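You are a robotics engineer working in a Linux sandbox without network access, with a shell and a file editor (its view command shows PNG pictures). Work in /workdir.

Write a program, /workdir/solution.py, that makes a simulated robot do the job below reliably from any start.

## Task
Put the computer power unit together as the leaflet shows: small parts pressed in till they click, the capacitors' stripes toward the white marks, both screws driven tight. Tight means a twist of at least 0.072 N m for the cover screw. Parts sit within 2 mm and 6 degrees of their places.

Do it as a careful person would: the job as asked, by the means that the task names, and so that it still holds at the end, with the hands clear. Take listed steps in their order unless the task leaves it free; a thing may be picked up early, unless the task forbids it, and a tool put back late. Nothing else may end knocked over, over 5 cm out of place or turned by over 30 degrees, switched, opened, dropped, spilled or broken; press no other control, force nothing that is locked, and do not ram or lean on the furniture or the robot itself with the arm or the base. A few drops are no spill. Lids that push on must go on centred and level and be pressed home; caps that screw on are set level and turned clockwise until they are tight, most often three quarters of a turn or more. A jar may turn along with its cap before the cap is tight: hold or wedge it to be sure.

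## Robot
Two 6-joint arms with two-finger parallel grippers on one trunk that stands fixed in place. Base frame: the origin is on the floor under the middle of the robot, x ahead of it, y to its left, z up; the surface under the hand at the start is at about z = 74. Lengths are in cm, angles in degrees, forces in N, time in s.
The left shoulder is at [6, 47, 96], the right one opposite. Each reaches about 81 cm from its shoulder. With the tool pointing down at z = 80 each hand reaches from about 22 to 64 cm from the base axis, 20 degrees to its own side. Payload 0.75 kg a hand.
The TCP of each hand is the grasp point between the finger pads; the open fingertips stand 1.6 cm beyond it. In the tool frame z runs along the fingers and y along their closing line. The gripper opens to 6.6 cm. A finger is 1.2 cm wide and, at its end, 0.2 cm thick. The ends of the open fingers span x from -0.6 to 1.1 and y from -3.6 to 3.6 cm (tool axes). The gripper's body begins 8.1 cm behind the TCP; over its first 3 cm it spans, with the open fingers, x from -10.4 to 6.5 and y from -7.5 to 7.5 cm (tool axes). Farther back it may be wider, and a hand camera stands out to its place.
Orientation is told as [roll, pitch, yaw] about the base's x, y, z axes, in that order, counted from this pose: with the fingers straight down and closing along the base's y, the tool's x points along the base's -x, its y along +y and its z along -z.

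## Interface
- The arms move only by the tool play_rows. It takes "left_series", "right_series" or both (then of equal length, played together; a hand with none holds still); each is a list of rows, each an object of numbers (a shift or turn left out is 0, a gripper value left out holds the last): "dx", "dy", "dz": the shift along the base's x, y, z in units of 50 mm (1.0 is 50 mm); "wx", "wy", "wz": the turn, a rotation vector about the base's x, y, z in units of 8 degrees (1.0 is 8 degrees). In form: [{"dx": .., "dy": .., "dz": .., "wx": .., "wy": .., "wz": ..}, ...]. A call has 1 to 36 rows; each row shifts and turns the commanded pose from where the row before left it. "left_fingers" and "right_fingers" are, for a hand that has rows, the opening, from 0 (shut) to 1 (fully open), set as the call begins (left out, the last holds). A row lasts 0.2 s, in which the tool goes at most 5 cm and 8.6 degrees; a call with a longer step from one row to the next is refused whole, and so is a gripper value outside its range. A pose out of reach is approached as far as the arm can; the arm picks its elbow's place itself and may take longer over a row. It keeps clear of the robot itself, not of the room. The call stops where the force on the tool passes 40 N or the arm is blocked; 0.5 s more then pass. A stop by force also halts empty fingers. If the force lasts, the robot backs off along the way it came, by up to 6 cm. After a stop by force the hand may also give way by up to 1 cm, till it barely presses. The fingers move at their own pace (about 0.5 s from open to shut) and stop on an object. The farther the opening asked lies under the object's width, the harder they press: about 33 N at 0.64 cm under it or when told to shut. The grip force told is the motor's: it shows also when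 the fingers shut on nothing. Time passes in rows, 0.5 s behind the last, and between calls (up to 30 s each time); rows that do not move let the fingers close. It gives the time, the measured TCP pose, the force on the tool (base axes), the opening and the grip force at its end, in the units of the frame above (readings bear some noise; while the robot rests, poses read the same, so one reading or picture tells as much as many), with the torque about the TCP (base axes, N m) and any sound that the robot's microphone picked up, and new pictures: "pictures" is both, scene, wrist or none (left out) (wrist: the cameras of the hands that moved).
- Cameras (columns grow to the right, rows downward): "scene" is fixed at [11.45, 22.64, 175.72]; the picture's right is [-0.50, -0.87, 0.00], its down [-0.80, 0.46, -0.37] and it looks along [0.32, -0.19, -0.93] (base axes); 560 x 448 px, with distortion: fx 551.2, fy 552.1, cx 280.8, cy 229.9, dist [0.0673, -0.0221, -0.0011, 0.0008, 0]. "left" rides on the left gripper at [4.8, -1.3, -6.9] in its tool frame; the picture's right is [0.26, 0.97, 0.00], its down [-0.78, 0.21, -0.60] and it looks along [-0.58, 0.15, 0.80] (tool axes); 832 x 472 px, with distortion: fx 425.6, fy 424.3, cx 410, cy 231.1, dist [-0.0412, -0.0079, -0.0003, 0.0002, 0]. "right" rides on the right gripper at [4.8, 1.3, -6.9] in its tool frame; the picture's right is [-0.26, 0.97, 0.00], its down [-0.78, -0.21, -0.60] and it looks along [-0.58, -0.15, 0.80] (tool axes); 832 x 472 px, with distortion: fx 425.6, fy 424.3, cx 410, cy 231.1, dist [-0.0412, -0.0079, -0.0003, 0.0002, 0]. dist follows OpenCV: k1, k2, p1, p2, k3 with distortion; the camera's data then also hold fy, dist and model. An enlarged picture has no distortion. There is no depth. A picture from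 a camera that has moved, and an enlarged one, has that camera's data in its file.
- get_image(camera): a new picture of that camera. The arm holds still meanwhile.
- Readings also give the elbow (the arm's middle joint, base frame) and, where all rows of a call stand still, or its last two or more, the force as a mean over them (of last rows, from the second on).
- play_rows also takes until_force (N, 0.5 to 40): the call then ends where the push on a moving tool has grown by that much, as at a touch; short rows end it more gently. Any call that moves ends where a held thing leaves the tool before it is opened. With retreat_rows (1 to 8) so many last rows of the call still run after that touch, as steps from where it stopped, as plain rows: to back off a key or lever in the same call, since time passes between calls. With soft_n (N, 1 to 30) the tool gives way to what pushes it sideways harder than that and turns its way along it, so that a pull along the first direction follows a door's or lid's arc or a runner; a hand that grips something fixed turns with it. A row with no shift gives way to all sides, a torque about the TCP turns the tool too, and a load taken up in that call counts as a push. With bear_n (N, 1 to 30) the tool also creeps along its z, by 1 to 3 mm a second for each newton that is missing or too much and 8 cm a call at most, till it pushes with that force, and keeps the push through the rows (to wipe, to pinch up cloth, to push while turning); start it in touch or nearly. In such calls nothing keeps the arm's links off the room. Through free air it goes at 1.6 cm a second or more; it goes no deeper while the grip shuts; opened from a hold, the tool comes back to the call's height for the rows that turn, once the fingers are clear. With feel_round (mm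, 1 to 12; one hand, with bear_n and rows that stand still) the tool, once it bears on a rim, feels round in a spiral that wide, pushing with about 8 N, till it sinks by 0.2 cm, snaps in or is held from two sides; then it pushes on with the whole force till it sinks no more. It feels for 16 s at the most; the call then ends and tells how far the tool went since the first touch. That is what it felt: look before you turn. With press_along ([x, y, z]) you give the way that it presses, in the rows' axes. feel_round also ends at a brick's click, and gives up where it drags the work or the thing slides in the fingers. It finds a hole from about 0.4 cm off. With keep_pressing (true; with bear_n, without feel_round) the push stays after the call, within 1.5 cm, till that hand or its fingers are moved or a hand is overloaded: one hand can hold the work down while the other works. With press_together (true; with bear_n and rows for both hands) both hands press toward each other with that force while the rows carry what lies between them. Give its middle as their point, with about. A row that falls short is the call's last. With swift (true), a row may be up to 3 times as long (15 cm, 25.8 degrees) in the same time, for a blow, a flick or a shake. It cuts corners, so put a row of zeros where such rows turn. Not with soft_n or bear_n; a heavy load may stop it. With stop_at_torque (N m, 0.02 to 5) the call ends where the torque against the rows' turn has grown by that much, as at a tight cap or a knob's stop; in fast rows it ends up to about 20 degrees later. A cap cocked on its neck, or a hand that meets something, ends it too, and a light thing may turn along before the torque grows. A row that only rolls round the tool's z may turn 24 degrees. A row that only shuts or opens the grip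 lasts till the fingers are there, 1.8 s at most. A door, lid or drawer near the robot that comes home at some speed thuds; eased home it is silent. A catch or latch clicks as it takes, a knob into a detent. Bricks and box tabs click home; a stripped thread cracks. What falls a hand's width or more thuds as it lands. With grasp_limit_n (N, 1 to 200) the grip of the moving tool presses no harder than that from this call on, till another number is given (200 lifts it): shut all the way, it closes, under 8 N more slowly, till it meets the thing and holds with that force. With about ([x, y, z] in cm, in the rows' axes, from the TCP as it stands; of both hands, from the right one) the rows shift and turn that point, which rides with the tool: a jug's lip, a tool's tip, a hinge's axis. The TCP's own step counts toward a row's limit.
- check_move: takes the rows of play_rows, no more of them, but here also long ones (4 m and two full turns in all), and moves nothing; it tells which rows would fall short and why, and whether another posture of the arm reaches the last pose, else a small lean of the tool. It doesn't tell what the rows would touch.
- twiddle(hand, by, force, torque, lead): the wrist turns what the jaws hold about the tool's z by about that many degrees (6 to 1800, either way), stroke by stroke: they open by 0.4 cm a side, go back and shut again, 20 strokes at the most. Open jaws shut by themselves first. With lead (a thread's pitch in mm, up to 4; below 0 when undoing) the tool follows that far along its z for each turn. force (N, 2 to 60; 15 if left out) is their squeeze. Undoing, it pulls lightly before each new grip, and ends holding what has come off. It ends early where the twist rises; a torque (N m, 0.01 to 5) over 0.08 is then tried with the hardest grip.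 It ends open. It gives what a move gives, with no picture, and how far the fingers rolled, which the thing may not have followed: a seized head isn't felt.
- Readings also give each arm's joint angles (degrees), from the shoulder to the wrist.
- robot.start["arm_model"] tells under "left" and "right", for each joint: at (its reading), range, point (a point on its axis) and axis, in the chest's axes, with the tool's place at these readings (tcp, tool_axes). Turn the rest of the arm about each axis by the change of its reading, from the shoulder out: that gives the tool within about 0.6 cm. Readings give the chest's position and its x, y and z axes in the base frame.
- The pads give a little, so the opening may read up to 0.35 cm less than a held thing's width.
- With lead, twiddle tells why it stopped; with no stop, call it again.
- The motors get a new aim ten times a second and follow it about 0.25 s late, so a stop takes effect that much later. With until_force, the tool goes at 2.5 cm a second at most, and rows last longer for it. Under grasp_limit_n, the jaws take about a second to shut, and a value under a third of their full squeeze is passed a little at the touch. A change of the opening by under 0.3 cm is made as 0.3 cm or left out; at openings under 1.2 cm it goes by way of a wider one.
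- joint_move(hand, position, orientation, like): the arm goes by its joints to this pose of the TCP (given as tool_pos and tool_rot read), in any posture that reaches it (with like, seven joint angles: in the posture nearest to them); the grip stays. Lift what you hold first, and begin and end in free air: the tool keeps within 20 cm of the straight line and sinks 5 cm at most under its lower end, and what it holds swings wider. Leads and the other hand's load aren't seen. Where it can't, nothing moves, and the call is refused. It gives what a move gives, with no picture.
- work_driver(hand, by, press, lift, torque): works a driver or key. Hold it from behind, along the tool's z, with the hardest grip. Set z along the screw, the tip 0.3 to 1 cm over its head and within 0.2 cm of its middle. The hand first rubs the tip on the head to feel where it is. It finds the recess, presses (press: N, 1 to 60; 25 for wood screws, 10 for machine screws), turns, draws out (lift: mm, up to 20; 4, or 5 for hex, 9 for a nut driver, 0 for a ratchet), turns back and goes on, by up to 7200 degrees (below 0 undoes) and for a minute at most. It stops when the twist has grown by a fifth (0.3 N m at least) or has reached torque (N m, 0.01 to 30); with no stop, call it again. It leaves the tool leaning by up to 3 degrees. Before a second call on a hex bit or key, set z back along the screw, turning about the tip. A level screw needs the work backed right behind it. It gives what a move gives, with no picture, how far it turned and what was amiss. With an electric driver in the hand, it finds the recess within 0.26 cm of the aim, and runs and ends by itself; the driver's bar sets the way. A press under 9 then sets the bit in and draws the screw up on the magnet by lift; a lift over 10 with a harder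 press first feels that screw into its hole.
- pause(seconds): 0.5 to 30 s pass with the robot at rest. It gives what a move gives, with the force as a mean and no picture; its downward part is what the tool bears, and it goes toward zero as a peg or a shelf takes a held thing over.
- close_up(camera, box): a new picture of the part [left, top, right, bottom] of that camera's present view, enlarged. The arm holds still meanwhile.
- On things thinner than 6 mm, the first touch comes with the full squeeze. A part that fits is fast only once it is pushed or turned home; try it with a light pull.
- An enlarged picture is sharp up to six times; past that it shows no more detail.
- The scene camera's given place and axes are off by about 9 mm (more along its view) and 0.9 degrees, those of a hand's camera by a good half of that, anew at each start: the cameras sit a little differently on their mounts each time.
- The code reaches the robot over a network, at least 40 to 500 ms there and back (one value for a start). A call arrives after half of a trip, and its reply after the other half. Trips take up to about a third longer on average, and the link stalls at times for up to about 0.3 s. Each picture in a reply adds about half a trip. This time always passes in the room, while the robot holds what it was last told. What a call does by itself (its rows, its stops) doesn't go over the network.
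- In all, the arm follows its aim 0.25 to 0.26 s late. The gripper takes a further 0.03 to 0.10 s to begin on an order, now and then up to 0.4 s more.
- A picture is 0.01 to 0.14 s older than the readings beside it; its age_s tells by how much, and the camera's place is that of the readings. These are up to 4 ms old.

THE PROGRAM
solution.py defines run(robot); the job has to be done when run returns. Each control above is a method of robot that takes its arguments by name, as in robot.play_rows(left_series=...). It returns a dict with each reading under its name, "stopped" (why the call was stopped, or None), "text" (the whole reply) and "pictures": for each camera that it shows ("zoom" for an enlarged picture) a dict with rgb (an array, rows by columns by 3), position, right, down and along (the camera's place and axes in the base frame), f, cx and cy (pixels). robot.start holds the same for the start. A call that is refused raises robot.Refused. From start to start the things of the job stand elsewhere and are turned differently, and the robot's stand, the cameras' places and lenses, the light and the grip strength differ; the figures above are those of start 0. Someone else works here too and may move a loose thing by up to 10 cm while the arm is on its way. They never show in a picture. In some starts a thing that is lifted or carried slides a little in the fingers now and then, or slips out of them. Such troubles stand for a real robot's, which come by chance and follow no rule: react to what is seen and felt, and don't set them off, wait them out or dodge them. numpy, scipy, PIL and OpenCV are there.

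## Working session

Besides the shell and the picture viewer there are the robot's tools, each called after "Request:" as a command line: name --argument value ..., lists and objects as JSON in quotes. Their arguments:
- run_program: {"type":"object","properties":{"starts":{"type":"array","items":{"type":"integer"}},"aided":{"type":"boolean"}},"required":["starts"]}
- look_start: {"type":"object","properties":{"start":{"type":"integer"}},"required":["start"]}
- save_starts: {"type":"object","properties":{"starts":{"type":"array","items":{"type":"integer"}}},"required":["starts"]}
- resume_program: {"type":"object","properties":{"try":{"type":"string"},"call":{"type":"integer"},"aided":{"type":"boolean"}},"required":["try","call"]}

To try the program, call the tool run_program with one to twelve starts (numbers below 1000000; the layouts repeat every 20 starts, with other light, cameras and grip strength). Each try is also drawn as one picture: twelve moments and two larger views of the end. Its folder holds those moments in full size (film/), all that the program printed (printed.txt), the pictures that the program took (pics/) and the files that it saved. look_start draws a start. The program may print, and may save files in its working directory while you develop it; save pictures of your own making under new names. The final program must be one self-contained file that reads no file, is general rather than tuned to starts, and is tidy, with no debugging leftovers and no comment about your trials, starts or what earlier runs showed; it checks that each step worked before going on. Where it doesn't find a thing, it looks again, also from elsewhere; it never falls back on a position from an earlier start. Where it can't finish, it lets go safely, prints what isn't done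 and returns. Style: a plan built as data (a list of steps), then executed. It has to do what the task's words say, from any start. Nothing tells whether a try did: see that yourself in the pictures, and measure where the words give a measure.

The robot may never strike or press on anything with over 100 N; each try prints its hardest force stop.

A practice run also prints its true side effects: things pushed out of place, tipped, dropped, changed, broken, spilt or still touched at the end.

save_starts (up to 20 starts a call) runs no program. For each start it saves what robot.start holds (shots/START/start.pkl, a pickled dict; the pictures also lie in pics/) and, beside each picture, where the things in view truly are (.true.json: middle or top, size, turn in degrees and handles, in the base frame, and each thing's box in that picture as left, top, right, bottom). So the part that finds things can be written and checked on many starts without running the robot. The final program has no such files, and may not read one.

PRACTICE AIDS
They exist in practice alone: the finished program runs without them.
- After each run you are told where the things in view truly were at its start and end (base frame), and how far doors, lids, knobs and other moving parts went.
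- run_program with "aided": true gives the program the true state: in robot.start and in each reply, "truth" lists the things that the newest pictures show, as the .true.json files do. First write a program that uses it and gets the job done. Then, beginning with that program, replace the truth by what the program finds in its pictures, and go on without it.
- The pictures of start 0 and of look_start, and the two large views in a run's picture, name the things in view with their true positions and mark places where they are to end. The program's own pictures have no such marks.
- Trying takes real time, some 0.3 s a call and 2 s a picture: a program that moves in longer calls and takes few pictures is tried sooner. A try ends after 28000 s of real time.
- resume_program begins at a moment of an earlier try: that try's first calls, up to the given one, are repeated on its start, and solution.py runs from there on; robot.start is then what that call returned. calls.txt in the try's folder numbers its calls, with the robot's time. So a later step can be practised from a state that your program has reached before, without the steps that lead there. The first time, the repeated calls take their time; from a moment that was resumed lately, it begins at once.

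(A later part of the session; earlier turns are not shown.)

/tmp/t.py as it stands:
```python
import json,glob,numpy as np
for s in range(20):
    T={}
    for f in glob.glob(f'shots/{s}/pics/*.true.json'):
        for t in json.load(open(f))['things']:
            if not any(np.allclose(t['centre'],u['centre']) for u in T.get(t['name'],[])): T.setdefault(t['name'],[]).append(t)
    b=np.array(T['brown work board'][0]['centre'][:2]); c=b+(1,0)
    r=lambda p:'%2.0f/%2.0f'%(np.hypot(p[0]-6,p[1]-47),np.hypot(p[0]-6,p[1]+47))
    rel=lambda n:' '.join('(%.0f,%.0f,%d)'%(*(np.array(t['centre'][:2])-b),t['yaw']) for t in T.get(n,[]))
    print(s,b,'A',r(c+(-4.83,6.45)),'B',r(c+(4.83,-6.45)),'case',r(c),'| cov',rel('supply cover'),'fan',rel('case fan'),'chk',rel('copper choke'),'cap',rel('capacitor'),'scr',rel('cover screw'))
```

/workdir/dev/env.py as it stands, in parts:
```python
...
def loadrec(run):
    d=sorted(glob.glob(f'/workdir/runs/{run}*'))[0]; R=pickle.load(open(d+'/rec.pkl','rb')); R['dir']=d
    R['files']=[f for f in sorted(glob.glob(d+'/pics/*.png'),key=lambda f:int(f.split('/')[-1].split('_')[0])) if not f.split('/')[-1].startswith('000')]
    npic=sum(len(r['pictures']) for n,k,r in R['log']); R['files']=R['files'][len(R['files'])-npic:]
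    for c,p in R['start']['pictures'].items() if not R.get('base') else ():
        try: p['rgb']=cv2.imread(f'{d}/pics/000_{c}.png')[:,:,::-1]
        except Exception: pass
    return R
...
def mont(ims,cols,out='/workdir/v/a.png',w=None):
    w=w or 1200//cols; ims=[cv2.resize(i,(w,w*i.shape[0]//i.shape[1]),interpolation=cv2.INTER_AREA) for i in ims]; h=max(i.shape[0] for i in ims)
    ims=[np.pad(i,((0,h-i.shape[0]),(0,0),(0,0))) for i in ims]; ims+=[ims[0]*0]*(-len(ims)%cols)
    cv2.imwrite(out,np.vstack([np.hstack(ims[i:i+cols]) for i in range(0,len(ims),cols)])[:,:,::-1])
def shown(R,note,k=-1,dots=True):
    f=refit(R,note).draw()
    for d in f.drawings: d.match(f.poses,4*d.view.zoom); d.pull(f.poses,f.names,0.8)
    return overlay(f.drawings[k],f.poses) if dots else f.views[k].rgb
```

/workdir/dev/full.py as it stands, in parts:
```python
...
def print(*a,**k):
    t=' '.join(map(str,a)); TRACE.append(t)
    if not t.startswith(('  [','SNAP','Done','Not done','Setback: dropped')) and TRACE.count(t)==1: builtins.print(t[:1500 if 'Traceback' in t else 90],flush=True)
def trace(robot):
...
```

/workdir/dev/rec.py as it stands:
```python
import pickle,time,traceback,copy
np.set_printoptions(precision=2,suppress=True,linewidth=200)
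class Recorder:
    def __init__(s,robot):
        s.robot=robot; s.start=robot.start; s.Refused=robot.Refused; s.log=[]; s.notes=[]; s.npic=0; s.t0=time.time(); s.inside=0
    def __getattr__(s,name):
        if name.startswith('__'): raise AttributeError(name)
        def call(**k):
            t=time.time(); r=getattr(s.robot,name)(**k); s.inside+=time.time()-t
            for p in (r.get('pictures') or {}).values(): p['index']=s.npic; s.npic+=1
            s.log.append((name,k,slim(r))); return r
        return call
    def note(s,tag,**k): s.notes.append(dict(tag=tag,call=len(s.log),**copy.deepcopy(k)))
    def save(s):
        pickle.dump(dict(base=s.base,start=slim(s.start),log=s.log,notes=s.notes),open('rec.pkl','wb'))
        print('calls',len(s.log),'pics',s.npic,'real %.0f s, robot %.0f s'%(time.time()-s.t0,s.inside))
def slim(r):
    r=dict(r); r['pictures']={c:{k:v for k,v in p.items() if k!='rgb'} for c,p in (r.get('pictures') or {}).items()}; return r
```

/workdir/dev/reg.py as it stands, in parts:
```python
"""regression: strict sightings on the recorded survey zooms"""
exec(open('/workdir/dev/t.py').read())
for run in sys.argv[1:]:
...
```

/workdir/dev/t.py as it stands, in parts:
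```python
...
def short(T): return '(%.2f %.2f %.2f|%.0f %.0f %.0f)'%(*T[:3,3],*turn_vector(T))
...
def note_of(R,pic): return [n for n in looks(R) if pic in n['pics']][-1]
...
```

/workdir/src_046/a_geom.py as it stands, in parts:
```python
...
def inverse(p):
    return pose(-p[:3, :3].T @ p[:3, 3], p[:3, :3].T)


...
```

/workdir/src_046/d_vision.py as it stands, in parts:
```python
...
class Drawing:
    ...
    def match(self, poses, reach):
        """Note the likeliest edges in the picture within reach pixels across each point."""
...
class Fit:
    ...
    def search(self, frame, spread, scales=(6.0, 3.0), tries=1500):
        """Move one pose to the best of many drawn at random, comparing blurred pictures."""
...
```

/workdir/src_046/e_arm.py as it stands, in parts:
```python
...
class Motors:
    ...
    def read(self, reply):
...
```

Request:
resume_program --try "046_start58" --call 213

```text
start 58: the program ran to its end; ended at 405 s after 12 calls; force stops 1, the hardest at 40 N; side effects: psu main is still touched; psu fuse is still touched; picture: runs/047_start58/film.png
truly, at the start (base frame, cm): supply board middle [53.5, 17.6, 78.6], turned -90.0 degrees; case fan middle [37.6, 32.1, 79.2], turned 94.0 degrees; supply cover middle [52.5, -19.0, 79.8], turned -90.0 degrees; ceramic fuse middle [36.0, 17.5, 76.3], turned -90.0 degrees; copper choke middle [51.8, 33.6, 75.8], turned -117.0 degrees; control card middle [36.0, 27.0, 77.8], turned -90.0 degrees; capacitor middle [35.9, -1.5, 76.3], turned 162.0 degrees; capacitor middle [40.4, 11.2, 76.3], turned 118.0 degrees; cover screw middle [43.1, -11.5, 75.5], turned -23.0 degrees; cover screw middle [41.4, -21.3, 75.5], turned -11.0 degrees; cross screwdriver middle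 [38.8, -30.9, 85.4], turned -115.0 degrees; steel supply case middle [48.5, 0.4, 79.3], turned -90.0 degrees; brown work board middle [47.5, 0.5, 78.3], turned -90.0 degrees; power unit leaflet middle [75.7, -10.8, 87.3], turned -94.0 degrees
truly, at the end (base frame, cm): supply board middle [48.6, 1.2, 78.3], turned -90.0 degrees; case fan middle [37.6, 32.1, 79.2], turned 94.0 degrees; supply cover middle [52.5, -19.0, 79.8], turned -90.0 degrees; ceramic fuse middle [43.3, 2.6, 77.5], turned -90.0 degrees; copper choke middle [51.8, 33.5, 75.8], turned -117.0 degrees; control card middle [36.0, 27.0, 77.8], turned -90.0 degrees; capacitor middle [35.9, -1.5, 76.3], turned 162.0 degrees; capacitor middle [40.4, 11.2, 76.3], turned 118.0 degrees; cover screw middle [43.1, -11.5, 75.5], turned -23.0 degrees; cover screw middle [41.4, -21.3, 75.5], turned -11.0 degrees; brown work board middle [47.5, 0.5, 78.3], turned -90.0 degrees; steel supply case middle [48.5, 0.3, 79.3], turned -90.0 degrees; cross screwdriver middle [38.8, -30.9, 85.4], turned -115.0 degrees; power unit leaflet middle [75.7, -10.8, 87.3], turned -94.0 degrees
(0, 0, -12) [-0.01 -0.04 -0.02] [-3.01  4.39 22.03] (0.05 -0.09 0.21|-4.8 0.2) False
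(0, 6, -12) [-0.01 -0.01 -0.05] [-4.51 -4.73 21.22] (0.04 -0.03 0.28|-6.6 0.0) False
(0, -6, -12) [ 0.   -0.12 -0.25] [-4.1  16.53 22.35] (0.05 -0.08 0.22|-6.6 0.2) False
(0, 12, -12) [ 0.03  0.18 -0.35] [-12.31  -4.5   17.68] (0.07 0.11 0.16|-4.2 0.7) False
(0, -12, -12) [-0.03 -0.06 -0.34] [-2.54 24.76 21.58] (0.05 -0.06 0.15|-4.8 1.0) False
(0, 12, -18) [ 0.03  0.17 -0.36] [-16.73   0.92  21.85] (0.09 0.14 0.18|-3.7 1.8) True
calls 12 pics 6 real 49 s, robot 43 s
```

```bash
cd /workdir && awk '/SNAP s4 /{f=1} f{print}' runs/046_start67/trace.txt | grep -v "trim left" | cut -c1-175 | head -48; echo ====; awk '/SNAP s10 /{f=1} f{print}' runs/046_start66/trace.txt | grep -v "trim left" | cut -c1-150 | head -90
```

```text
SNAP s4 call 344
Done: press in the choke.
  [346 t609] travel left (-9.54 26.13 23.49|-95 -120 -5) q [ 43   8  98   0 100 -31] cpu 0.2
  [347 t609] look lw reg 0.82/527 pic 99
  [348 t609] look lz reg 0.88/484 card 0.81/111 (-12.61 26.52 0.04|-1 0 0) pic 100
  [351 t611] PLAN card left lean 0>0 w0.5 final True to (-2.31 -0.36 1.32|0 0 0) cpu 0
  [352 t615] travel left (-11.51 26.35 8.66|-127 -128 1) q [ 45   3 133   2  43 -43] cpu 0.1
  [354 t615] look lwz reg 0.78/914 card 0.78/275 (-12.56 26.55 0.06|-0 0 0) pic 102
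  [356 t618] look lz reg 0.80/490 card 0.77/176 (-12.56 26.55 0.05|-0 0 0) pic 103
  [363 t629] look lz reg 0.83/339 card 0.76/109 (-12.75 26.96 2.82|0 1 0) ray [ 0.11 -0.32 -0.94] pic 104
  [363 t629] picked card opening 0.41
  [364 t637] travel left (-2.41 -0.94 8.81|-127 -127 -1) q [ 58  49  55   1  76 -30] cpu 0.2
  [366 t637] look lwz reg 0.72/2486 card 0.66/178 (-3.34 -0.62 4.19|0 -0 -0) ray [ 0.13 -0.33 -0.94] pic 106
  [368 t640] look lz reg 0.68/1296 card 0.63/88 (-3.33 -0.21 2.10|-0 1 0) ray [ 0.11 -0.33 -0.94] pic 107
  [383 t662] touch left [-0.02  0.03 -0.82  0.67 -0.61 -0.3 ] F [ 2.5 -5.2 11.4]
  [384 t662] look lz reg 0.68/1275 card 0.46/92 (-3.36 -0.36 1.73|-1 1 1) ray [ 0.11 -0.34 -0.93] pic 108
  [386 t662] look lwz reg 0.70/2337 card 0.49/164 (-3.49 -0.17 1.63|1 2 0) ray [ 0.1  -0.32 -0.94] pic 110
Setback: the card has turned in the fingers.
  [387 t667] PLAY left True: heard: snap
  [388 t675] travel left (-10.71 25.45 9.97|125 124 -1) q [ 44   1 133   3  41 -45] cpu 0.3
  [390 t675] look lwz reg 0.51/818 card 0.22/215 (-11.57 25.72 5.25|-0 -2 0) ray [ 0.15 -0.38 -0.91] pic 112
  [392 t675] look lwz reg 0.51/787 card 0.25/195 (-11.49 25.66 5.30|-0 -2 1) ray [ 0.16 -0.38 -0.91] pic 114
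Setback: the card has turned in the fingers.
  [394 t682] PLAY left False: stops so far: 1, the hardest at 46 N | stopped in row 3 (left hand): the force on the tool passed its limit at 46 N (the readings are from after 
Setback: the left hand was stopped on its way.
  [396 t684] travel left (-10.66 25.27 9.75|125 122 -4) q [ 43   1 133   7  40 -50] cpu 0.1
  [398 t684] look lwz reg 0.49/791 card 0.21/194 (-11.61 25.39 5.11|-2 -1 0) ray [ 0.13 -0.41 -0.9 ] pic 116
  [400 t684] look lwz reg 0.48/794 card 0.24/204 (-11.63 25.33 5.09|-2 -1 0) ray [ 0.13 -0.41 -0.9 ] pic 118
Setback: the card has turned in the fingers.
  [402 t692] PLAY left False: stops so far: 2, the hardest at 46 N | stopped in row 3 (left hand): the force on the tool passed its limit at 40 N (the readings are from after 
Setback: the left hand was stopped on its way.
  [404 t694] travel left (-10.69 25.14 9.66|125 122 -5) q [ 43   1 133   7  40 -50] cpu 0.1
  [406 t694] look lwz reg 0.47/794 card 0.41/158 (-11.60 25.22 5.05|-2 -1 0) ray [ 0.13 -0.42 -0.9 ] pic 120
  [408 t694] look lwz reg 0.47/802 card 0.47/136 (-11.62 25.21 5.03|-2 -1 0) ray [ 0.13 -0.42 -0.9 ] pic 122
Setback: the card has turned in the fingers.
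Could not press in the control card: the card has turned in the fingers.
Not done: press in the control card; press in the first capacitor; press in the second capacitor; slide in the fan; have the screws within reach still; put on the cover; set t
  [410 t702] PLAY left True: heard: pop | stops so far: 2, the hardest at 46 N
  [410 t702] travel left (-12.08 27.48 7.40|-129 -125 5) q [ 42   4 136   6  40 -51] cpu 0.1
  [412 t702] look lwz reg 0.61/496 card 0.32/151 (-12.96 27.67 2.64|-2 -1 5) ray [ 0.09 -0.36 -0.93] pic 124
  [414 t702] look lwz reg 0.64/483 card 0.37/201 (-12.82 27.48 2.50|-5 -2 9) ray [ 0.11 -0.37 -0.92] pic 126
Setback: the card has turned in the fingers.
  [416 t708] travel left (-11.74 26.24 8.79|-133 -111 2) q [ 45   7 128   3  51 -54] cpu 0.1
  [418 t708] look lwz reg 0.72/583 card 0.45/209 (-12.67 26.67 3.87|1 1 -0) ray [ 0.   -0.29 -0.96] pic 128
  [420 t708] look lwz reg 0.72/550 card 0.56/264 (-12.49 26.73 3.60|3 -1 5) ray [ 0.02 -0.28 -0.96] pic 130
  [422 t713] look lz reg 0.77/425 card 0.62/121 (-12.52 26.32 2.40|-2 2 0) ray [-0.04 -0.34 -0.94] pic 131
  [437 t735] touch left [-0.8   1.2  -0.31  1.33  1.38  0.58] F [-1.6  3.2 16.8]
  [438 t735] look lz reg 0.79/393 card 0.24/162 (-11.80 25.28 0.64|-2 -0 -0) ray [-0.01 -0.33 -0.94] pic 132
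====
SNAP s10 call 876
Done: put on the cover.
  [878 t1637] travel right (-10.09 9.81 19.75|-85 -138 -36) q [ 67  37  60   9  59 122] cpu 0.1
  [879 t1637] look rw reg 0.81/691 pic 219
  [880 t1637] look rz reg 0.87/557 screw 1 0.84/125 (-9.44 10.50 0.19|75 36 42) pic 220
  [883 t1664] PLAN screw 1 left lean 22>22 w0.9 final False to (-1.46 22.45 0.25|26 101 119) cpu 24
  [885 t1678] travel left (-7.41 9.80 5.69|52 150 -10) q [ 60  22 116 -20  23  43] cpu 0.2
  [887 t1678] look lwz reg 0.74/1098 screw 1 0.73/101 (-9.42 10.46 0.23|74 36 43) pic 222
  [890 t1683] look lz reg 0.70/385 screw 1 0.73/53 (-9.44 10.45 0.24|74 36 43) pic 223
  [895 t1693] look lz reg 0.77/267 screw 1 0.78/78 (-9.43 10.55 3.08|73 35 43) ray [ 0.66 -0.29 -0.7 ] pic 224
  [895 t1693] picked screw 1 opening 0.80
  [896 t1698] travel left (-0.85 23.41 4.23|-81 140 15) q [ 46  27 109 -24  53 126] cpu 0.1
  [898 t1698] look lwz reg 0.77/437 screw 1 0.79/104 (-2.43 22.26 2.41|27 99 119) ray [ 0.18  0.67 -0.72] pic 226
  [904 t1710] look lwz reg 0.74/656 screw 1 0.68/92 (-2.21 22.53 0.21|25 105 119) pic 228
  [906 t1716] travel left (-2.62 22.41 18.69|133 -107 42) q [ 37  -7 127  11  33 135] cpu 0.1
  [907 t1716] look lw reg 0.82/604 pic 229
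  [908 t1716] look lz reg 0.87/282 screw 1 0.69/47 (-2.26 22.48 0.25|25 105 118) pic 230
  [911 t1744] PLAN screw 1 left lean 45>38 w0.9 final True to (5.80 -6.47 8.00|-0 -0 -15) cpu 25
  [913 t1756] travel left (-0.32 24.06 5.34|126 78 -52) q [  15   31  111   52   62 -135] cpu 0.1
  [915 t1756] look lwz reg 0.67/1602 screw 1 0.73/74 (-2.24 22.52 0.16|26 101 120) pic 232
  [919 t1764] look lz reg 0.64/588 screw 1 0.82/36 (-2.24 22.52 0.16|25 100 120) pic 233
  [928 t1780] look lz reg 0.66/284 screw 1 0.76/59 (-2.19 22.59 3.09|25 100 119) ray [-0.32 -0.89 -0.32] pic 234
  [928 t1780] picked screw 1 opening 0.80
  [931 t1792] travel left (6.21 -5.18 12.55|89 -117 31) q [ 44  53  49  39  63 108] cpu 0.3
  [933 t1792] look lwz reg 0.82/414 screw 1 0.80/45 (4.84 -6.51 10.49|-0 -0 -15) ray [-0.17 -0.11 -0.98] pic 236
  [938 t1801] look lz reg 0.86/179 screw 1 0.85/28 (4.96 -6.45 8.97|0 -1 -15) ray [-0.16 -0.11 -0.98] pic 237
  [951 t1822] touch left [-0.17  0.11 -0.62  0.1  -0.1  -0.06] F [ 3.  -2.1  9.8]
  [952 t1822] look lz reg 0.86/180 screw 1 0.85/23 (4.98 -6.55 8.32|-0 0 -15) ray [-0.17 -0.11 -0.98] pic 238
  [956 t1827] look lz reg 0.86/179 screw 1 0.84/26 (4.75 -6.49 8.65|-1 1 -15) ray [-0.19 -0.11 -0.98] pic 239
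  [962 t1838] touch left [ 0.07  0.21 -0.62  0.59 -0.18  0.75] F [-3.3  4.1  9.3]
  [963 t1838] look lz reg 0.86/179 screw 1 0.86/23 (4.76 -6.63 8.30|-1 0 -16) ray [-0.18 -0.11 -0.98] pic 240
  [967 t1843] look lz reg 0.86/179 screw 1 0.81/26 (4.55 -6.64 8.62|-1 1 -15) ray [-0.18 -0.11 -0.98] pic 241
  [976 t1858] touch left [ 0.04  0.18 -0.61  0.44  0.27  0.14] F [ 8.  -6.9  9.2]
  [977 t1858] look lz reg 0.86/175 screw 1 0.85/23 (4.77 -6.65 8.27|-1 -0 -15) ray [-0.16 -0.1  -0.98] pic 242
  [983 t1866] look lz reg 0.86/181 screw 1 0.84/25 (4.95 -6.46 8.84|0 -0 -15) ray [-0.16 -0.09 -0.98] pic 243
  [987 t1874] touch left [-0.27  0.17 -0.8  -0.05  0.38  0.01] F [-2.4  2.2  9.3]
  [988 t1874] look lz reg 0.86/178 screw 1 0.87/21 (5.07 -6.62 8.45|0 -0 -15) ray [-0.16 -0.09 -0.98] pic 244
  [991 t1877] look lz reg 0.86/181 screw 1 0.86/24 (4.90 -6.54 8.64|0 0 -15) ray [-0.16 -0.09 -0.98] pic 245
  [1002 t1895] touch left [-0.07  0.19 -0.19  0.12  0.6   0.56] F [ 6.5 -5.4 10.9]
  [1003 t1895] look lz reg 0.85/179 screw 1 0.86/20 (4.86 -6.60 7.87|0 -1 -16) ray [-0.15 -0.1  -0.98] pic 246
  [1004 t1897] pressed clicked 0
  [1008 t1902] look lwz reg 0.84/504 screw 1 0.75/40 (4.53 -6.22 7.78|-1 -1 -15) pic 248
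  [1008 t1902] sits_right False (4.53 -6.20 7.04|-1 -1 -15)
Setback: the screw 1 does not sit right.
  [1010 t1906] travel left (5.32 -2.79 26.49|81 -127 41) q [ 44  38  50  33  70 106] cpu 0.0
  [1011 t1906] look lw reg 0.76/464 pic 249
  [1012 t1906] look lz reg 0.80/405 screw 1 0.85/21 (4.51 -6.22 7.72|-1 -0 -15) pic 250
  [1015 t1909] PLAN screw 1 right lean 1>1 w0.9 final True to (5.85 -6.51 7.97|-0 0 -75) cpu 0
  [1018 t1924] travel right (5.67 -6.56 14.02|143 108 -0) q [ 48  48  48  -4  87 151] cpu 0.1
  [1020 t1924] look rwz reg 0.73/901 screw 1 0.81/39 (4.47 -6.18 7.70|-1 -1 -15) pic 252
  [1023 t1929] look rz reg 0.88/482 screw 1 0.82/25 (4.46 -6.18 7.72|-1 -1 -15) pic 253
  [1030 t1942] look rz reg 0.85/105 screw 1 0.59/62 (4.18 -6.20 10.47|-2 -0 -15) ray [-0.24 -0.42 -0.87] pic 254
  [1030 t1942] picked screw 1 opening 0.80
  [1032 t1957] travel right (5.61 -6.51 13.27|178 23 -1) q [  48   48   48   -3   87 -150] cpu 0.1
  [1034 t1957] look rwz reg 0.78/545 screw 1 0.52/48 (4.89 -6.35 10.62|-0 0 -75) ray [-0.47  0.01 -0.88] pic 256
  [1037 t1963] look rz reg 0.85/205 screw 1 0.69/29 (4.65 -6.35 8.79|-1 1 -75) ray [-0.47  0.   -0.88] pic 257
  [1048 t1981] touch left [-0.2  -0.48 -0.12 -0.48 -0.09  0.56] F [ 6.2  8.3 11. ]
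  [1049 t1981] look rz reg 0.83/182 screw 1 0.80/16 (4.90 -5.91 7.80|0 1 -76) ray [-0.46  0.02 -0.89] pic 258
  [1052 t1985] look rz reg 0.85/206 screw 1 0.63/30 (4.72 -6.30 9.17|-1 0 -75) ray [-0.46  0.   -0.89] pic 259
  [1067 t2010] touch left [-0.21 -0.47 -0.11 -0.16  0.39 -0.12] F [-0.2  0.6 10.9]
  [1068 t2010] look rz reg 0.84/182 screw 1 0.78/16 (4.96 -5.85 7.82|0 -0 -75) ray [-0.45  0.01 -0.89] pic 260
  [1071 t2014] look rz reg 0.85/205 screw 1 0.58/30 (4.66 -6.31 9.19|1 -1 -75) ray [-0.45  0.   -0.89] pic 261
  [1083 t2034] touch left [-0.01 -0.03 -0.56 -0.17  1.16  0.35] F [-7.5 -9.6  9.2]
  [1084 t2034] look rz reg 0.83/201 screw 1 0.76/20 (4.74 -6.28 8.29|-0 -1 -75) ray [-0.45  0.   -0.89] pic 262
  [1087 t2037] look rz reg 0.85/203 screw 1 0.65/28 (4.71 -6.21 8.85|-0 0 -74) ray [-0.46  0.   -0.89] pic 263
  [1101 t2061] touch left [-0.03 -0.03 -0.54  0.41 -0.66 -0.19] F [-6.4 -6.4  8. ]
  [1102 t2061] look rz reg 0.84/200 screw 1 0.80/20 (4.78 -6.26 8.29|-2 1 -75) ray [-0.47 -0.   -0.88] pic 264
  [1106 t2066] look rz reg 0.83/217 screw 1 0.65/28 (4.59 -6.48 8.88|-0 0 -75) ray [-0.45  0.02 -0.89] pic 265
  [1121 t2091] touch left [ 0.02  0.   -0.51  0.02 -0.18  0.65] F [-6.1 -6.5  8. ]
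  [1122 t2091] look rz reg 0.84/197 screw 1 0.80/19 (4.73 -6.30 8.28|-1 0 -75) ray [-0.45  0.02 -0.89] pic 266
  [1127 t2097] look rz reg 0.85/208 screw 1 0.67/26 (4.57 -6.27 8.62|-1 1 -75) ray [-0.44  0.02 -0.9 ] pic 267
  [1144 t2126] touch left [-0.08 -0.39 -0.06 -0.1  -0.91 -0.21] F [-9.1 -8.9  6.1]
  [1145 t2126] look rz reg 0.84/184 screw 1 0.77/17 (4.84 -5.88 7.80|-1 1 -75) ray [-0.43  0.02 -0.9 ] pic 268
  [1149 t2131] look rz reg 0.86/193 screw 1 0.51/28 (4.26 -6.28 8.92|-1 -0 -75) ray [-0.42  0.02 -0.91] pic 269
  [1164 t2156] touch left [ 0.33 -0.17 -0.55  0.24  0.21  0.13] F [-7.6 -8.5  8.6]
  [1165 t2156] look rz reg 0.86/188 screw 1 0.68/19 (4.43 -6.13 8.28|-1 -0 -75) ray [-0.41  0.02 -0.91] pic 270
  [1169 t2162] look rz reg 0.86/187 screw 1 0.75/26 (5.05 -6.29 9.01|-1 -0 -75) ray [-0.4   0.02 -0.91] pic 271
  [1176 t2173] touch left [-0.45 -0.19 -0.52  0.2  -0.29  0.17] F [ 2.2  2.2 10.2]
  [1177 t2173] look rz reg 0.85/182 screw 1 0.68/19 (5.21 -6.08 8.27|-1 -0 -75) ray [-0.41  0.03 -0.91] pic 272
  [1182 t2180] look rz reg 0.85/201 screw 1 0.66/25 (4.49 -6.48 8.64|-1 0 -75) ray [-0.4   0.04 -0.91] pic 273
  [1192 t2197] touch left [ 0.25  0.09 -0.51  0.13 -0.81 -0.09] F [-4.4 -5.1  7.9]
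  [1193 t2197] look rz reg 0.84/170 screw 1 0.74/18 (4.50 -6.36 8.24|-1 0 -75) ray [-0.4   0.03 -0.92] pic 274
  [1198 t2204] look rz reg 0.86/187 screw 1 0.62/25 (4.80 -6.12 8.59|-1 1 -75) ray [-0.39  0.04 -0.92] pic 275
  [1209 t2222] touch left [ 0.11 -0.39 -0.01  0.13 -1.24 -0.01] F [1.3 1.  4.4]
  [1210 t2222] look rz reg 0.85/178 screw 1 0.81/19 (4.69 -5.90 7.74|-1 1 -75) ray [-0.39  0.03 -0.92] pic 276
  [1213 t2226] look rz reg 0.85/158 screw 1 0.64/25 (4.44 -6.16 8.70|-0 -1 -74) ray [-0.38  0.03 -0.93] pic 277
  [1220 t2238] touch left [ 0.38 -0.38 -0.54 -0.07  0.32 -0.4 ] F [-4.  -4.7  7.4]
  [1221 t2238] look rz reg 0.85/143 screw 1 0.71/20 (4.37 -5.91 8.27|0 -1 -74) ray [-0.37  0.04 -0.93] pic 278
  [1227 t2246] look rz reg 0.85/184 screw 1 0.74/28 (4.78 -6.45 8.87|-2 1 -75) ray [-0.38  0.04 -0.92] pic 279
  [1235 t2259] touch left [-0.14  0.02 -0.5   0.42 -1.62  0.04] F [2.  4.  8.7]
```

```bash
cd /workdir && export OMP_NUM_THREADS=1 OPENBLAS_NUM_THREADS=1 && cat > /tmp/a.py <<'E'
exec(open('/workdir/dev/t.py').read())
R=loadrec('046_start66'); ims=[]
for p,k in ((236,0),(246,-1),(248,0),(248,-1),(252,0),(253,-1),(258,-1),(262,-1)):
    n=note_of(R,p); im=shown(R,n,k).copy(); cv2.putText(im,'%d'%p,(5,30),0,1,(255,0,255),2); ims.append(im)
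    print(p,short(n['poses']['case']),short(inverse(n['poses']['case'])@n['poses']['cover']))
mont(ims,2,w=640)
E
rm -f v/a.png; python3 /tmp/a.py
```

```text
236 (0.98 0.02 0.04|-0 0 0) (-0.01 -0.05 0.72|-0 0 0)
246 (0.99 0.02 0.03|-0 0 0) (0.00 -0.05 0.71|-0 0 -0)
248 (0.97 0.03 0.05|-0 0 0) (-0.02 -0.04 0.73|-0 0 -0)
248 (0.97 0.03 0.05|-0 0 0) (-0.02 -0.04 0.73|-0 0 -0)
252 (0.95 0.03 0.03|0 0 -0) (-0.05 -0.01 0.71|-0 0 -0)
253 (0.95 0.03 0.03|0 0 -0) (-0.06 -0.01 0.71|-0 0 -0)
258 (0.96 0.04 0.01|0 0 0) (-0.04 -0.00 0.70|-0 0 0)
262 (0.98 0.04 0.01|-0 0 0) (-0.03 -0.00 0.69|-0 0 0)
```

View /workdir/v/a.png

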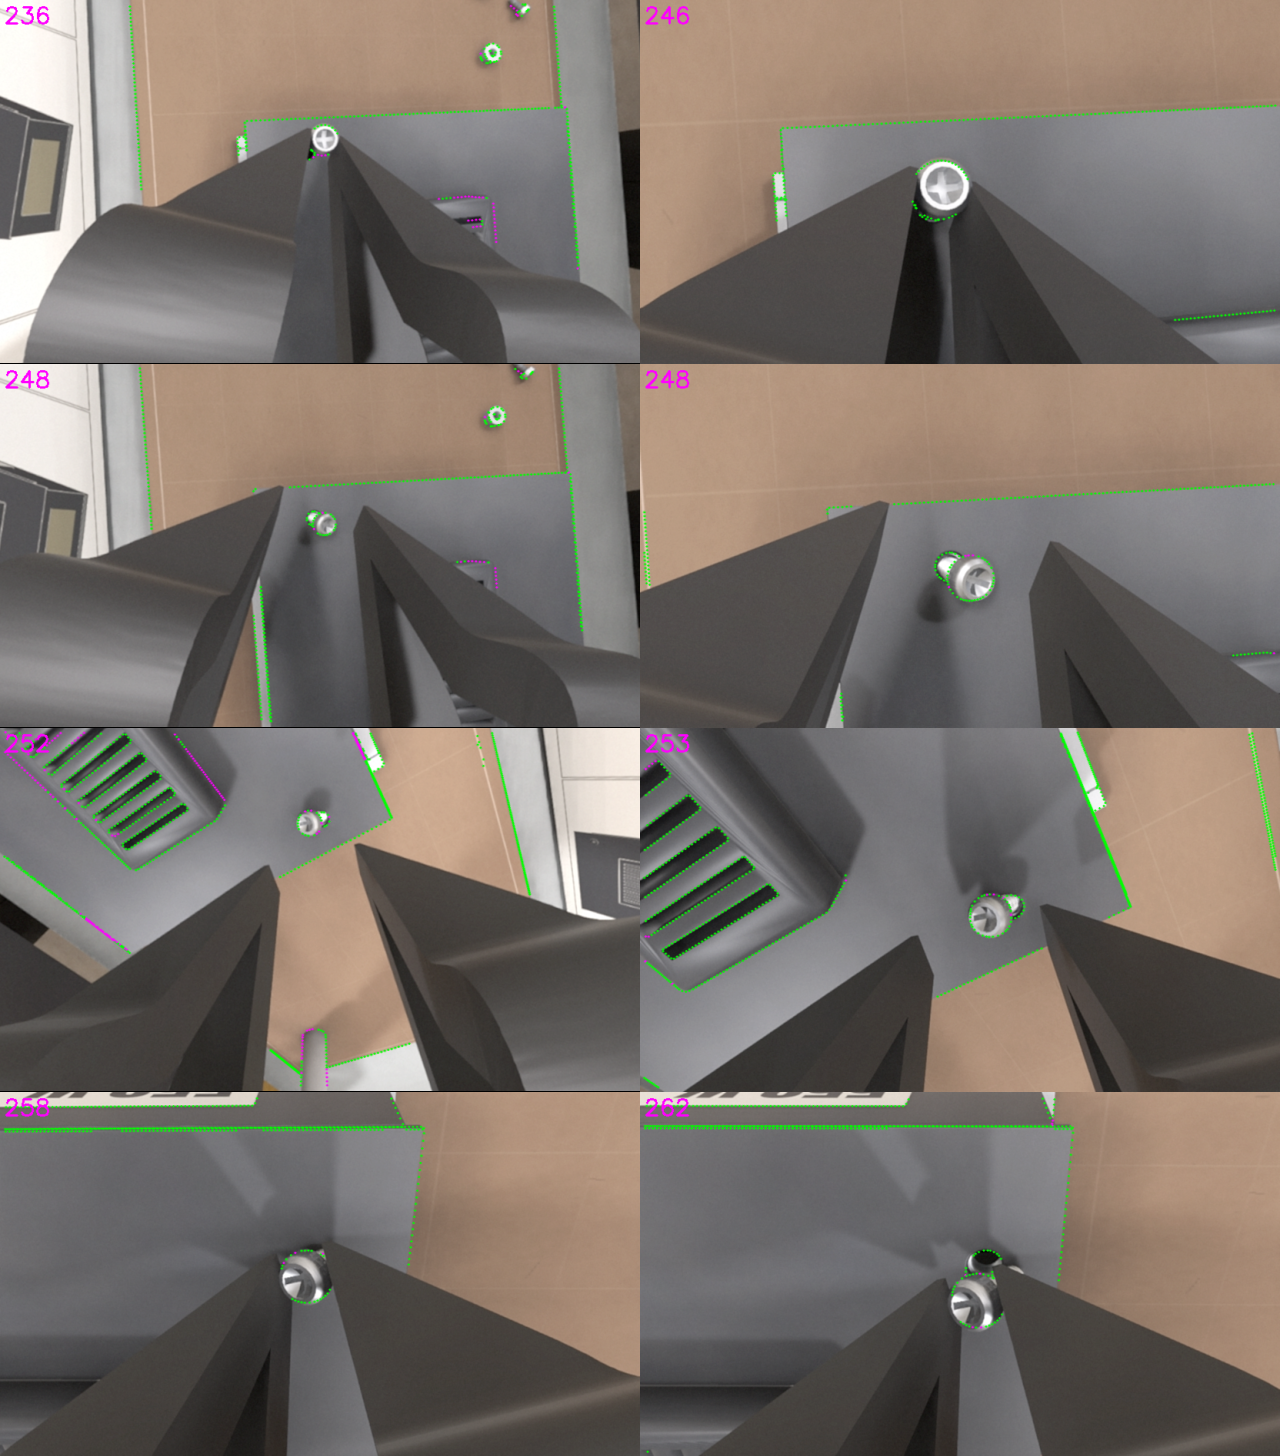

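```bash
cd /workdir && export OMP_NUM_THREADS=1 OPENBLAS_NUM_THREADS=1 && cat > dev/clicks.py <<'E'
import sys,glob,re,collections
out=collections.defaultdict(list); low=[]
for run in sys.argv[1:]:
  for d in sorted(glob.glob(f'/workdir/runs/{run}_start*')):
    part=None; last=0; held=False; touches=0
    for l in open(d+'/trace.txt'):
        m=re.match(r'\s+\[(\d+) ',l); c=int(m[1]) if m else 0
        if 'picked' in l: part=l.split('picked ')[1].split()[0]; touches=0; pressed=0; kind='h'
        if 'touch left' in l: touches+=1; last=c; tl=l
        if ' look ' in l:
            last=c
            if part and ' '+part in l:
                kind='h' if ' ray ' in l else 'T'
                s=re.search(part+r'( \d)? (\d\.\d+)/(\d+)',l)
                if s and kind=='h' and float(s[2])<0.55: low.append((d[-11:],part,s[2],s[3],c))
        if 'heard: snap' in l: out[part].append('%d%s%d'%(touches,kind,c-last))
for p,v in out.items(): print(p,' '.join(v))
print(low)
E
python3 dev/clicks.py 043 044 046; cat > /tmp/a.py <<'E'
exec(open('/workdir/dev/t.py').read())
ims=[]
for run,p,k in (('046_start67',107,-1),('046_start67',108,-1),('046_start57',66,0),('046_start58',67,0)):
    R=loadrec(run); n=note_of(R,p); im=shown(R,n,k).copy(); cv2.putText(im,'%d'%p,(5,30),0,1,(255,0,255),2); ims.append(im); print(n['support'].get('cover'))
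mont(ims,2,w=640)
E
rm -f v/a.png; python3 /tmp/a.py
```

```text
fuse 1h2 1h9 1h3 2h3 0h13 0h13 0h8 1h16 3h2 6h4 0h9 6h4 2h2 7h2 4h3 0h9 4h7 3h2 0h11 1h2 1h3 1h3 1h3 3h2 3h2 1h2 4h2 2h3 1h3 2h3 1h2 3h4
choke 1h4 1h3 3h5 1h3 1h6 2h6 1h3 1h4 1h5 1h3 1h2 1h2 3h6 2h6 1h5 3T4 1h6 1h5 1h4 1h3 1h3 1h3 2h3 1h6 2h5 1h5 2h5 1h4 1h4 1h2 1h5 1h5
card 0h10 0h8 2h2 0h11 1h1 0h13 0h16 0h14 0h16 1h14 1h18 0h8 0h5 0h16 0h6 1h2 0h13 0h17 0h14 1h2 0h10 2h2 0h10 0h6 0h8 0h18 0h14 1h2 0h10 1h2 0h5 1h1
capacitor 1h4 1h5 1h6 1h4 1h4 0h6 1h6 1h3 1h2 1h5 1h5 1h2 1h3 2h4 1h4 1h5 1h4 1h4 1h2 1h6 1h5 1h3 1h4 1h4 1h4 2h3 1h3 1h6 1h5 1h3 1h4 1h4 1h5 1h4 1h3 0h6 1h3 1h3 1h3 4h4 1h3 1h3 3h2 1h3 1h3 1h5 0h16 1h3 2T7 1h5 1h4 1h3 2h5 1h5 2h5 1h2 1h4 1h3 1h4 1h6 1h6
[('043_start33', 'board', '0.37', '839', 129), ('043_start33', 'fan', '0.47', '289', 591), ('043_start33', 'fan', '0.54', '195', 593), ('043_start33', 'driver', '0.54', '195', 1473), ('043_start34', 'choke', '0.52', '312', 323), ('043_start35', 'fan', '0.47', '130', 609), ('043_start35', 'fan', '0.54', '241', 611), ('043_start35', 'fan', '0.40', '68', 645), ('043_start35', 'fan', '0.37', '137', 657), ('043_start35', 'fan', '0.36', '242', 659), ('043_start41', 'fan', '0.50', '141', 678), ('043_start41', 'fan', '0.46', '123', 685), ('043_start41', 'fan', '0.45', '219', 687), ('043_start41', 'fan', '0.50', '138', 775), ('043_start42', 'screw', '0.54', '72', 101), ('043_start43', 'fuse', '0.54', '63', 167), ('043_start43', 'screw', '0.35', '21', 1189), ('043_start43', 'screw', '0.37', '30', 1191), ('044_start46', 'fan', '0.52', '255', 758), ('044_start46', 'fan', '0.52', '128', 763), ('044_start46', 'fan', '0.49', '250', 768), ('044_start46', 'fan', '0.52', '222', 806), ('044_start47', 'driver', '0.46', '77', 1457), ('044_start48', 'choke', '0.25',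 '335', 230), ('044_start48', 'choke', '0.54', '338', 308), ('044_start49', 'screw', '0.44', '20', 1267), ('044_start50', 'board', '0.45', '752', 208), ('044_start50', 'board', '0.17', '914', 269), ('044_start50', 'board', '0.16', '937', 274), ('044_start50', 'board', '0.20', '950', 289), ('044_start50', 'board', '0.16', '924', 311), ('044_start50', 'board', '0.17', '921', 325), ('044_start50', 'board', '0.13', '908', 338), ('044_start50', 'board', '0.19', '960', 352), ('044_start50', 'board', '0.21', '902', 365), ('044_start50', 'board', '0.16', '945', 383), ('044_start50', 'board', '0.15', '902', 396), ('044_start50', 'board', '0.15', '879', 410), ('044_start50', 'board', '0.28', '652', 423), ('044_start50', 'board', '0.14', '889', 437), ('044_start50', 'board', '0.09', '920', 450), ('044_start50', 'board', '0.09', '893', 464), ('044_start50', 'board', '0.09', '938', 477), ('044_start50', 'board', '0.09', '915', 491), ('044_start50', 'board', '0.29', '681', 504), ('044_start50', 'board', '0.09', '947', 518), ('044_start50', 'board', '0.09', '912', 531), ('044_start50', 'board', '0.10', '914', 545), ('044_start50', 'board', '0.08', '925', 550), ('044_start50', 'board', '0.10', '914', 564), ('044_start50', 'board', '0.09', '895', 571), ('044_start50', 'board', '0.09', '886', 580), ('044_start50', 'board', '0.11', '939', 583), ('044_start50', 'board', '0.10', '929', 593), ('044_start50', 'board', '0.09', '1808', 599), ('044_start50', 'board', '0.28', '792', 643), ('044_start50', 'board', '0.15', '766', 656), ('044_start50', 'board', '0.29', '653', 663), ('044_start50', 'board', '0.34', '603', 676), ('044_start50', 'board', '0.43', '598', 683), ('044_start50', 'board', '0.46', '594', 686), ('044_start50', 'board', '0.46', '658', 697), ('044_start50', 'board', '0.48', '650',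 700), ('044_start50', 'board', '0.47', '631', 710), ('044_start50', 'board', '0.47', '635', 715), ('044_start50', 'board', '0.49', '640', 729), ('044_start50', 'board', '0.48', '660', 733), ('044_start50', 'board', '0.46', '622', 741), ('044_start50', 'board', '0.47', '630', 745), ('044_start50', 'board', '0.43', '588', 759), ('044_start50', 'board', '0.47', '1259', 765), ('044_start51', 'cover', '0.32', '935', 647), ('044_start51', 'cover', '0.48', '857', 660), ('044_start52', 'driver', '0.00', '0', 2126), ('044_start52', 'driver', '0.00', '0', 2132), ('044_start52', 'driver', '0.00', '0', 2137), ('044_start52', 'driver', '0.00', '0', 2142), ('044_start52', 'driver', '0.00', '0', 2147), ('044_start52', 'driver', '0.00', '0', 2152), ('044_start52', 'driver', '0.00', '0', 2157), ('044_start52', 'driver', '0.00', '0', 2162), ('044_start54', 'cover', '0.54', '948', 788), ('044_start55', 'driver', '0.53', '83', 1450), ('046_start56', 'driver', '0.53', '179', 1418), ('046_start58', 'screw', '0.38', '16', 1115), ('046_start60', 'screw', '0.22', '183', 109), ('046_start61', 'card', '0.54', '85', 321), ('046_start64', 'fuse', '0.40', '94', 268), ('046_start64', 'fuse', '0.49', '121', 271), ('046_start64', 'fuse', '0.49', '124', 273), ('046_start64', 'fuse', '0.29', '149', 278), ('046_start66', 'screw', '0.52', '48', 1034), ('046_start66', 'screw', '0.51', '28', 1149), ('046_start67', 'card', '0.46', '92', 384), ('046_start67', 'card', '0.49', '164', 386), ('046_start67', 'card', '0.22', '215', 390), ('046_start67', 'card', '0.25', '195', 392), ('046_start67', 'card', '0.21', '194', 398), ('046_start67', 'card', '0.24', '204', 400), ('046_start67', 'card', '0.41', '158', 406), ('046_start67', 'card', '0.47', '136', 408), ('046_start67', 'card', '0.32', '151', 412), ('046_start67',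 'card', '0.37', '201', 414), ('046_start67', 'card', '0.45', '209', 418), ('046_start67', 'card', '0.24', '162', 438), ('046_start67', 'card', '0.41', '170', 440), ('046_start67', 'card', '0.50', '217', 444), ('046_start67', 'card', '0.52', '80', 461)]
(np.float64(0.0), np.float64(0.0))
(np.float64(0.0), np.float64(0.0))
(np.float64(0.19950300710875993), np.float64(109.16999999999999))
(np.float64(0.2829081795608523), np.float64(98.80999999999996))
```

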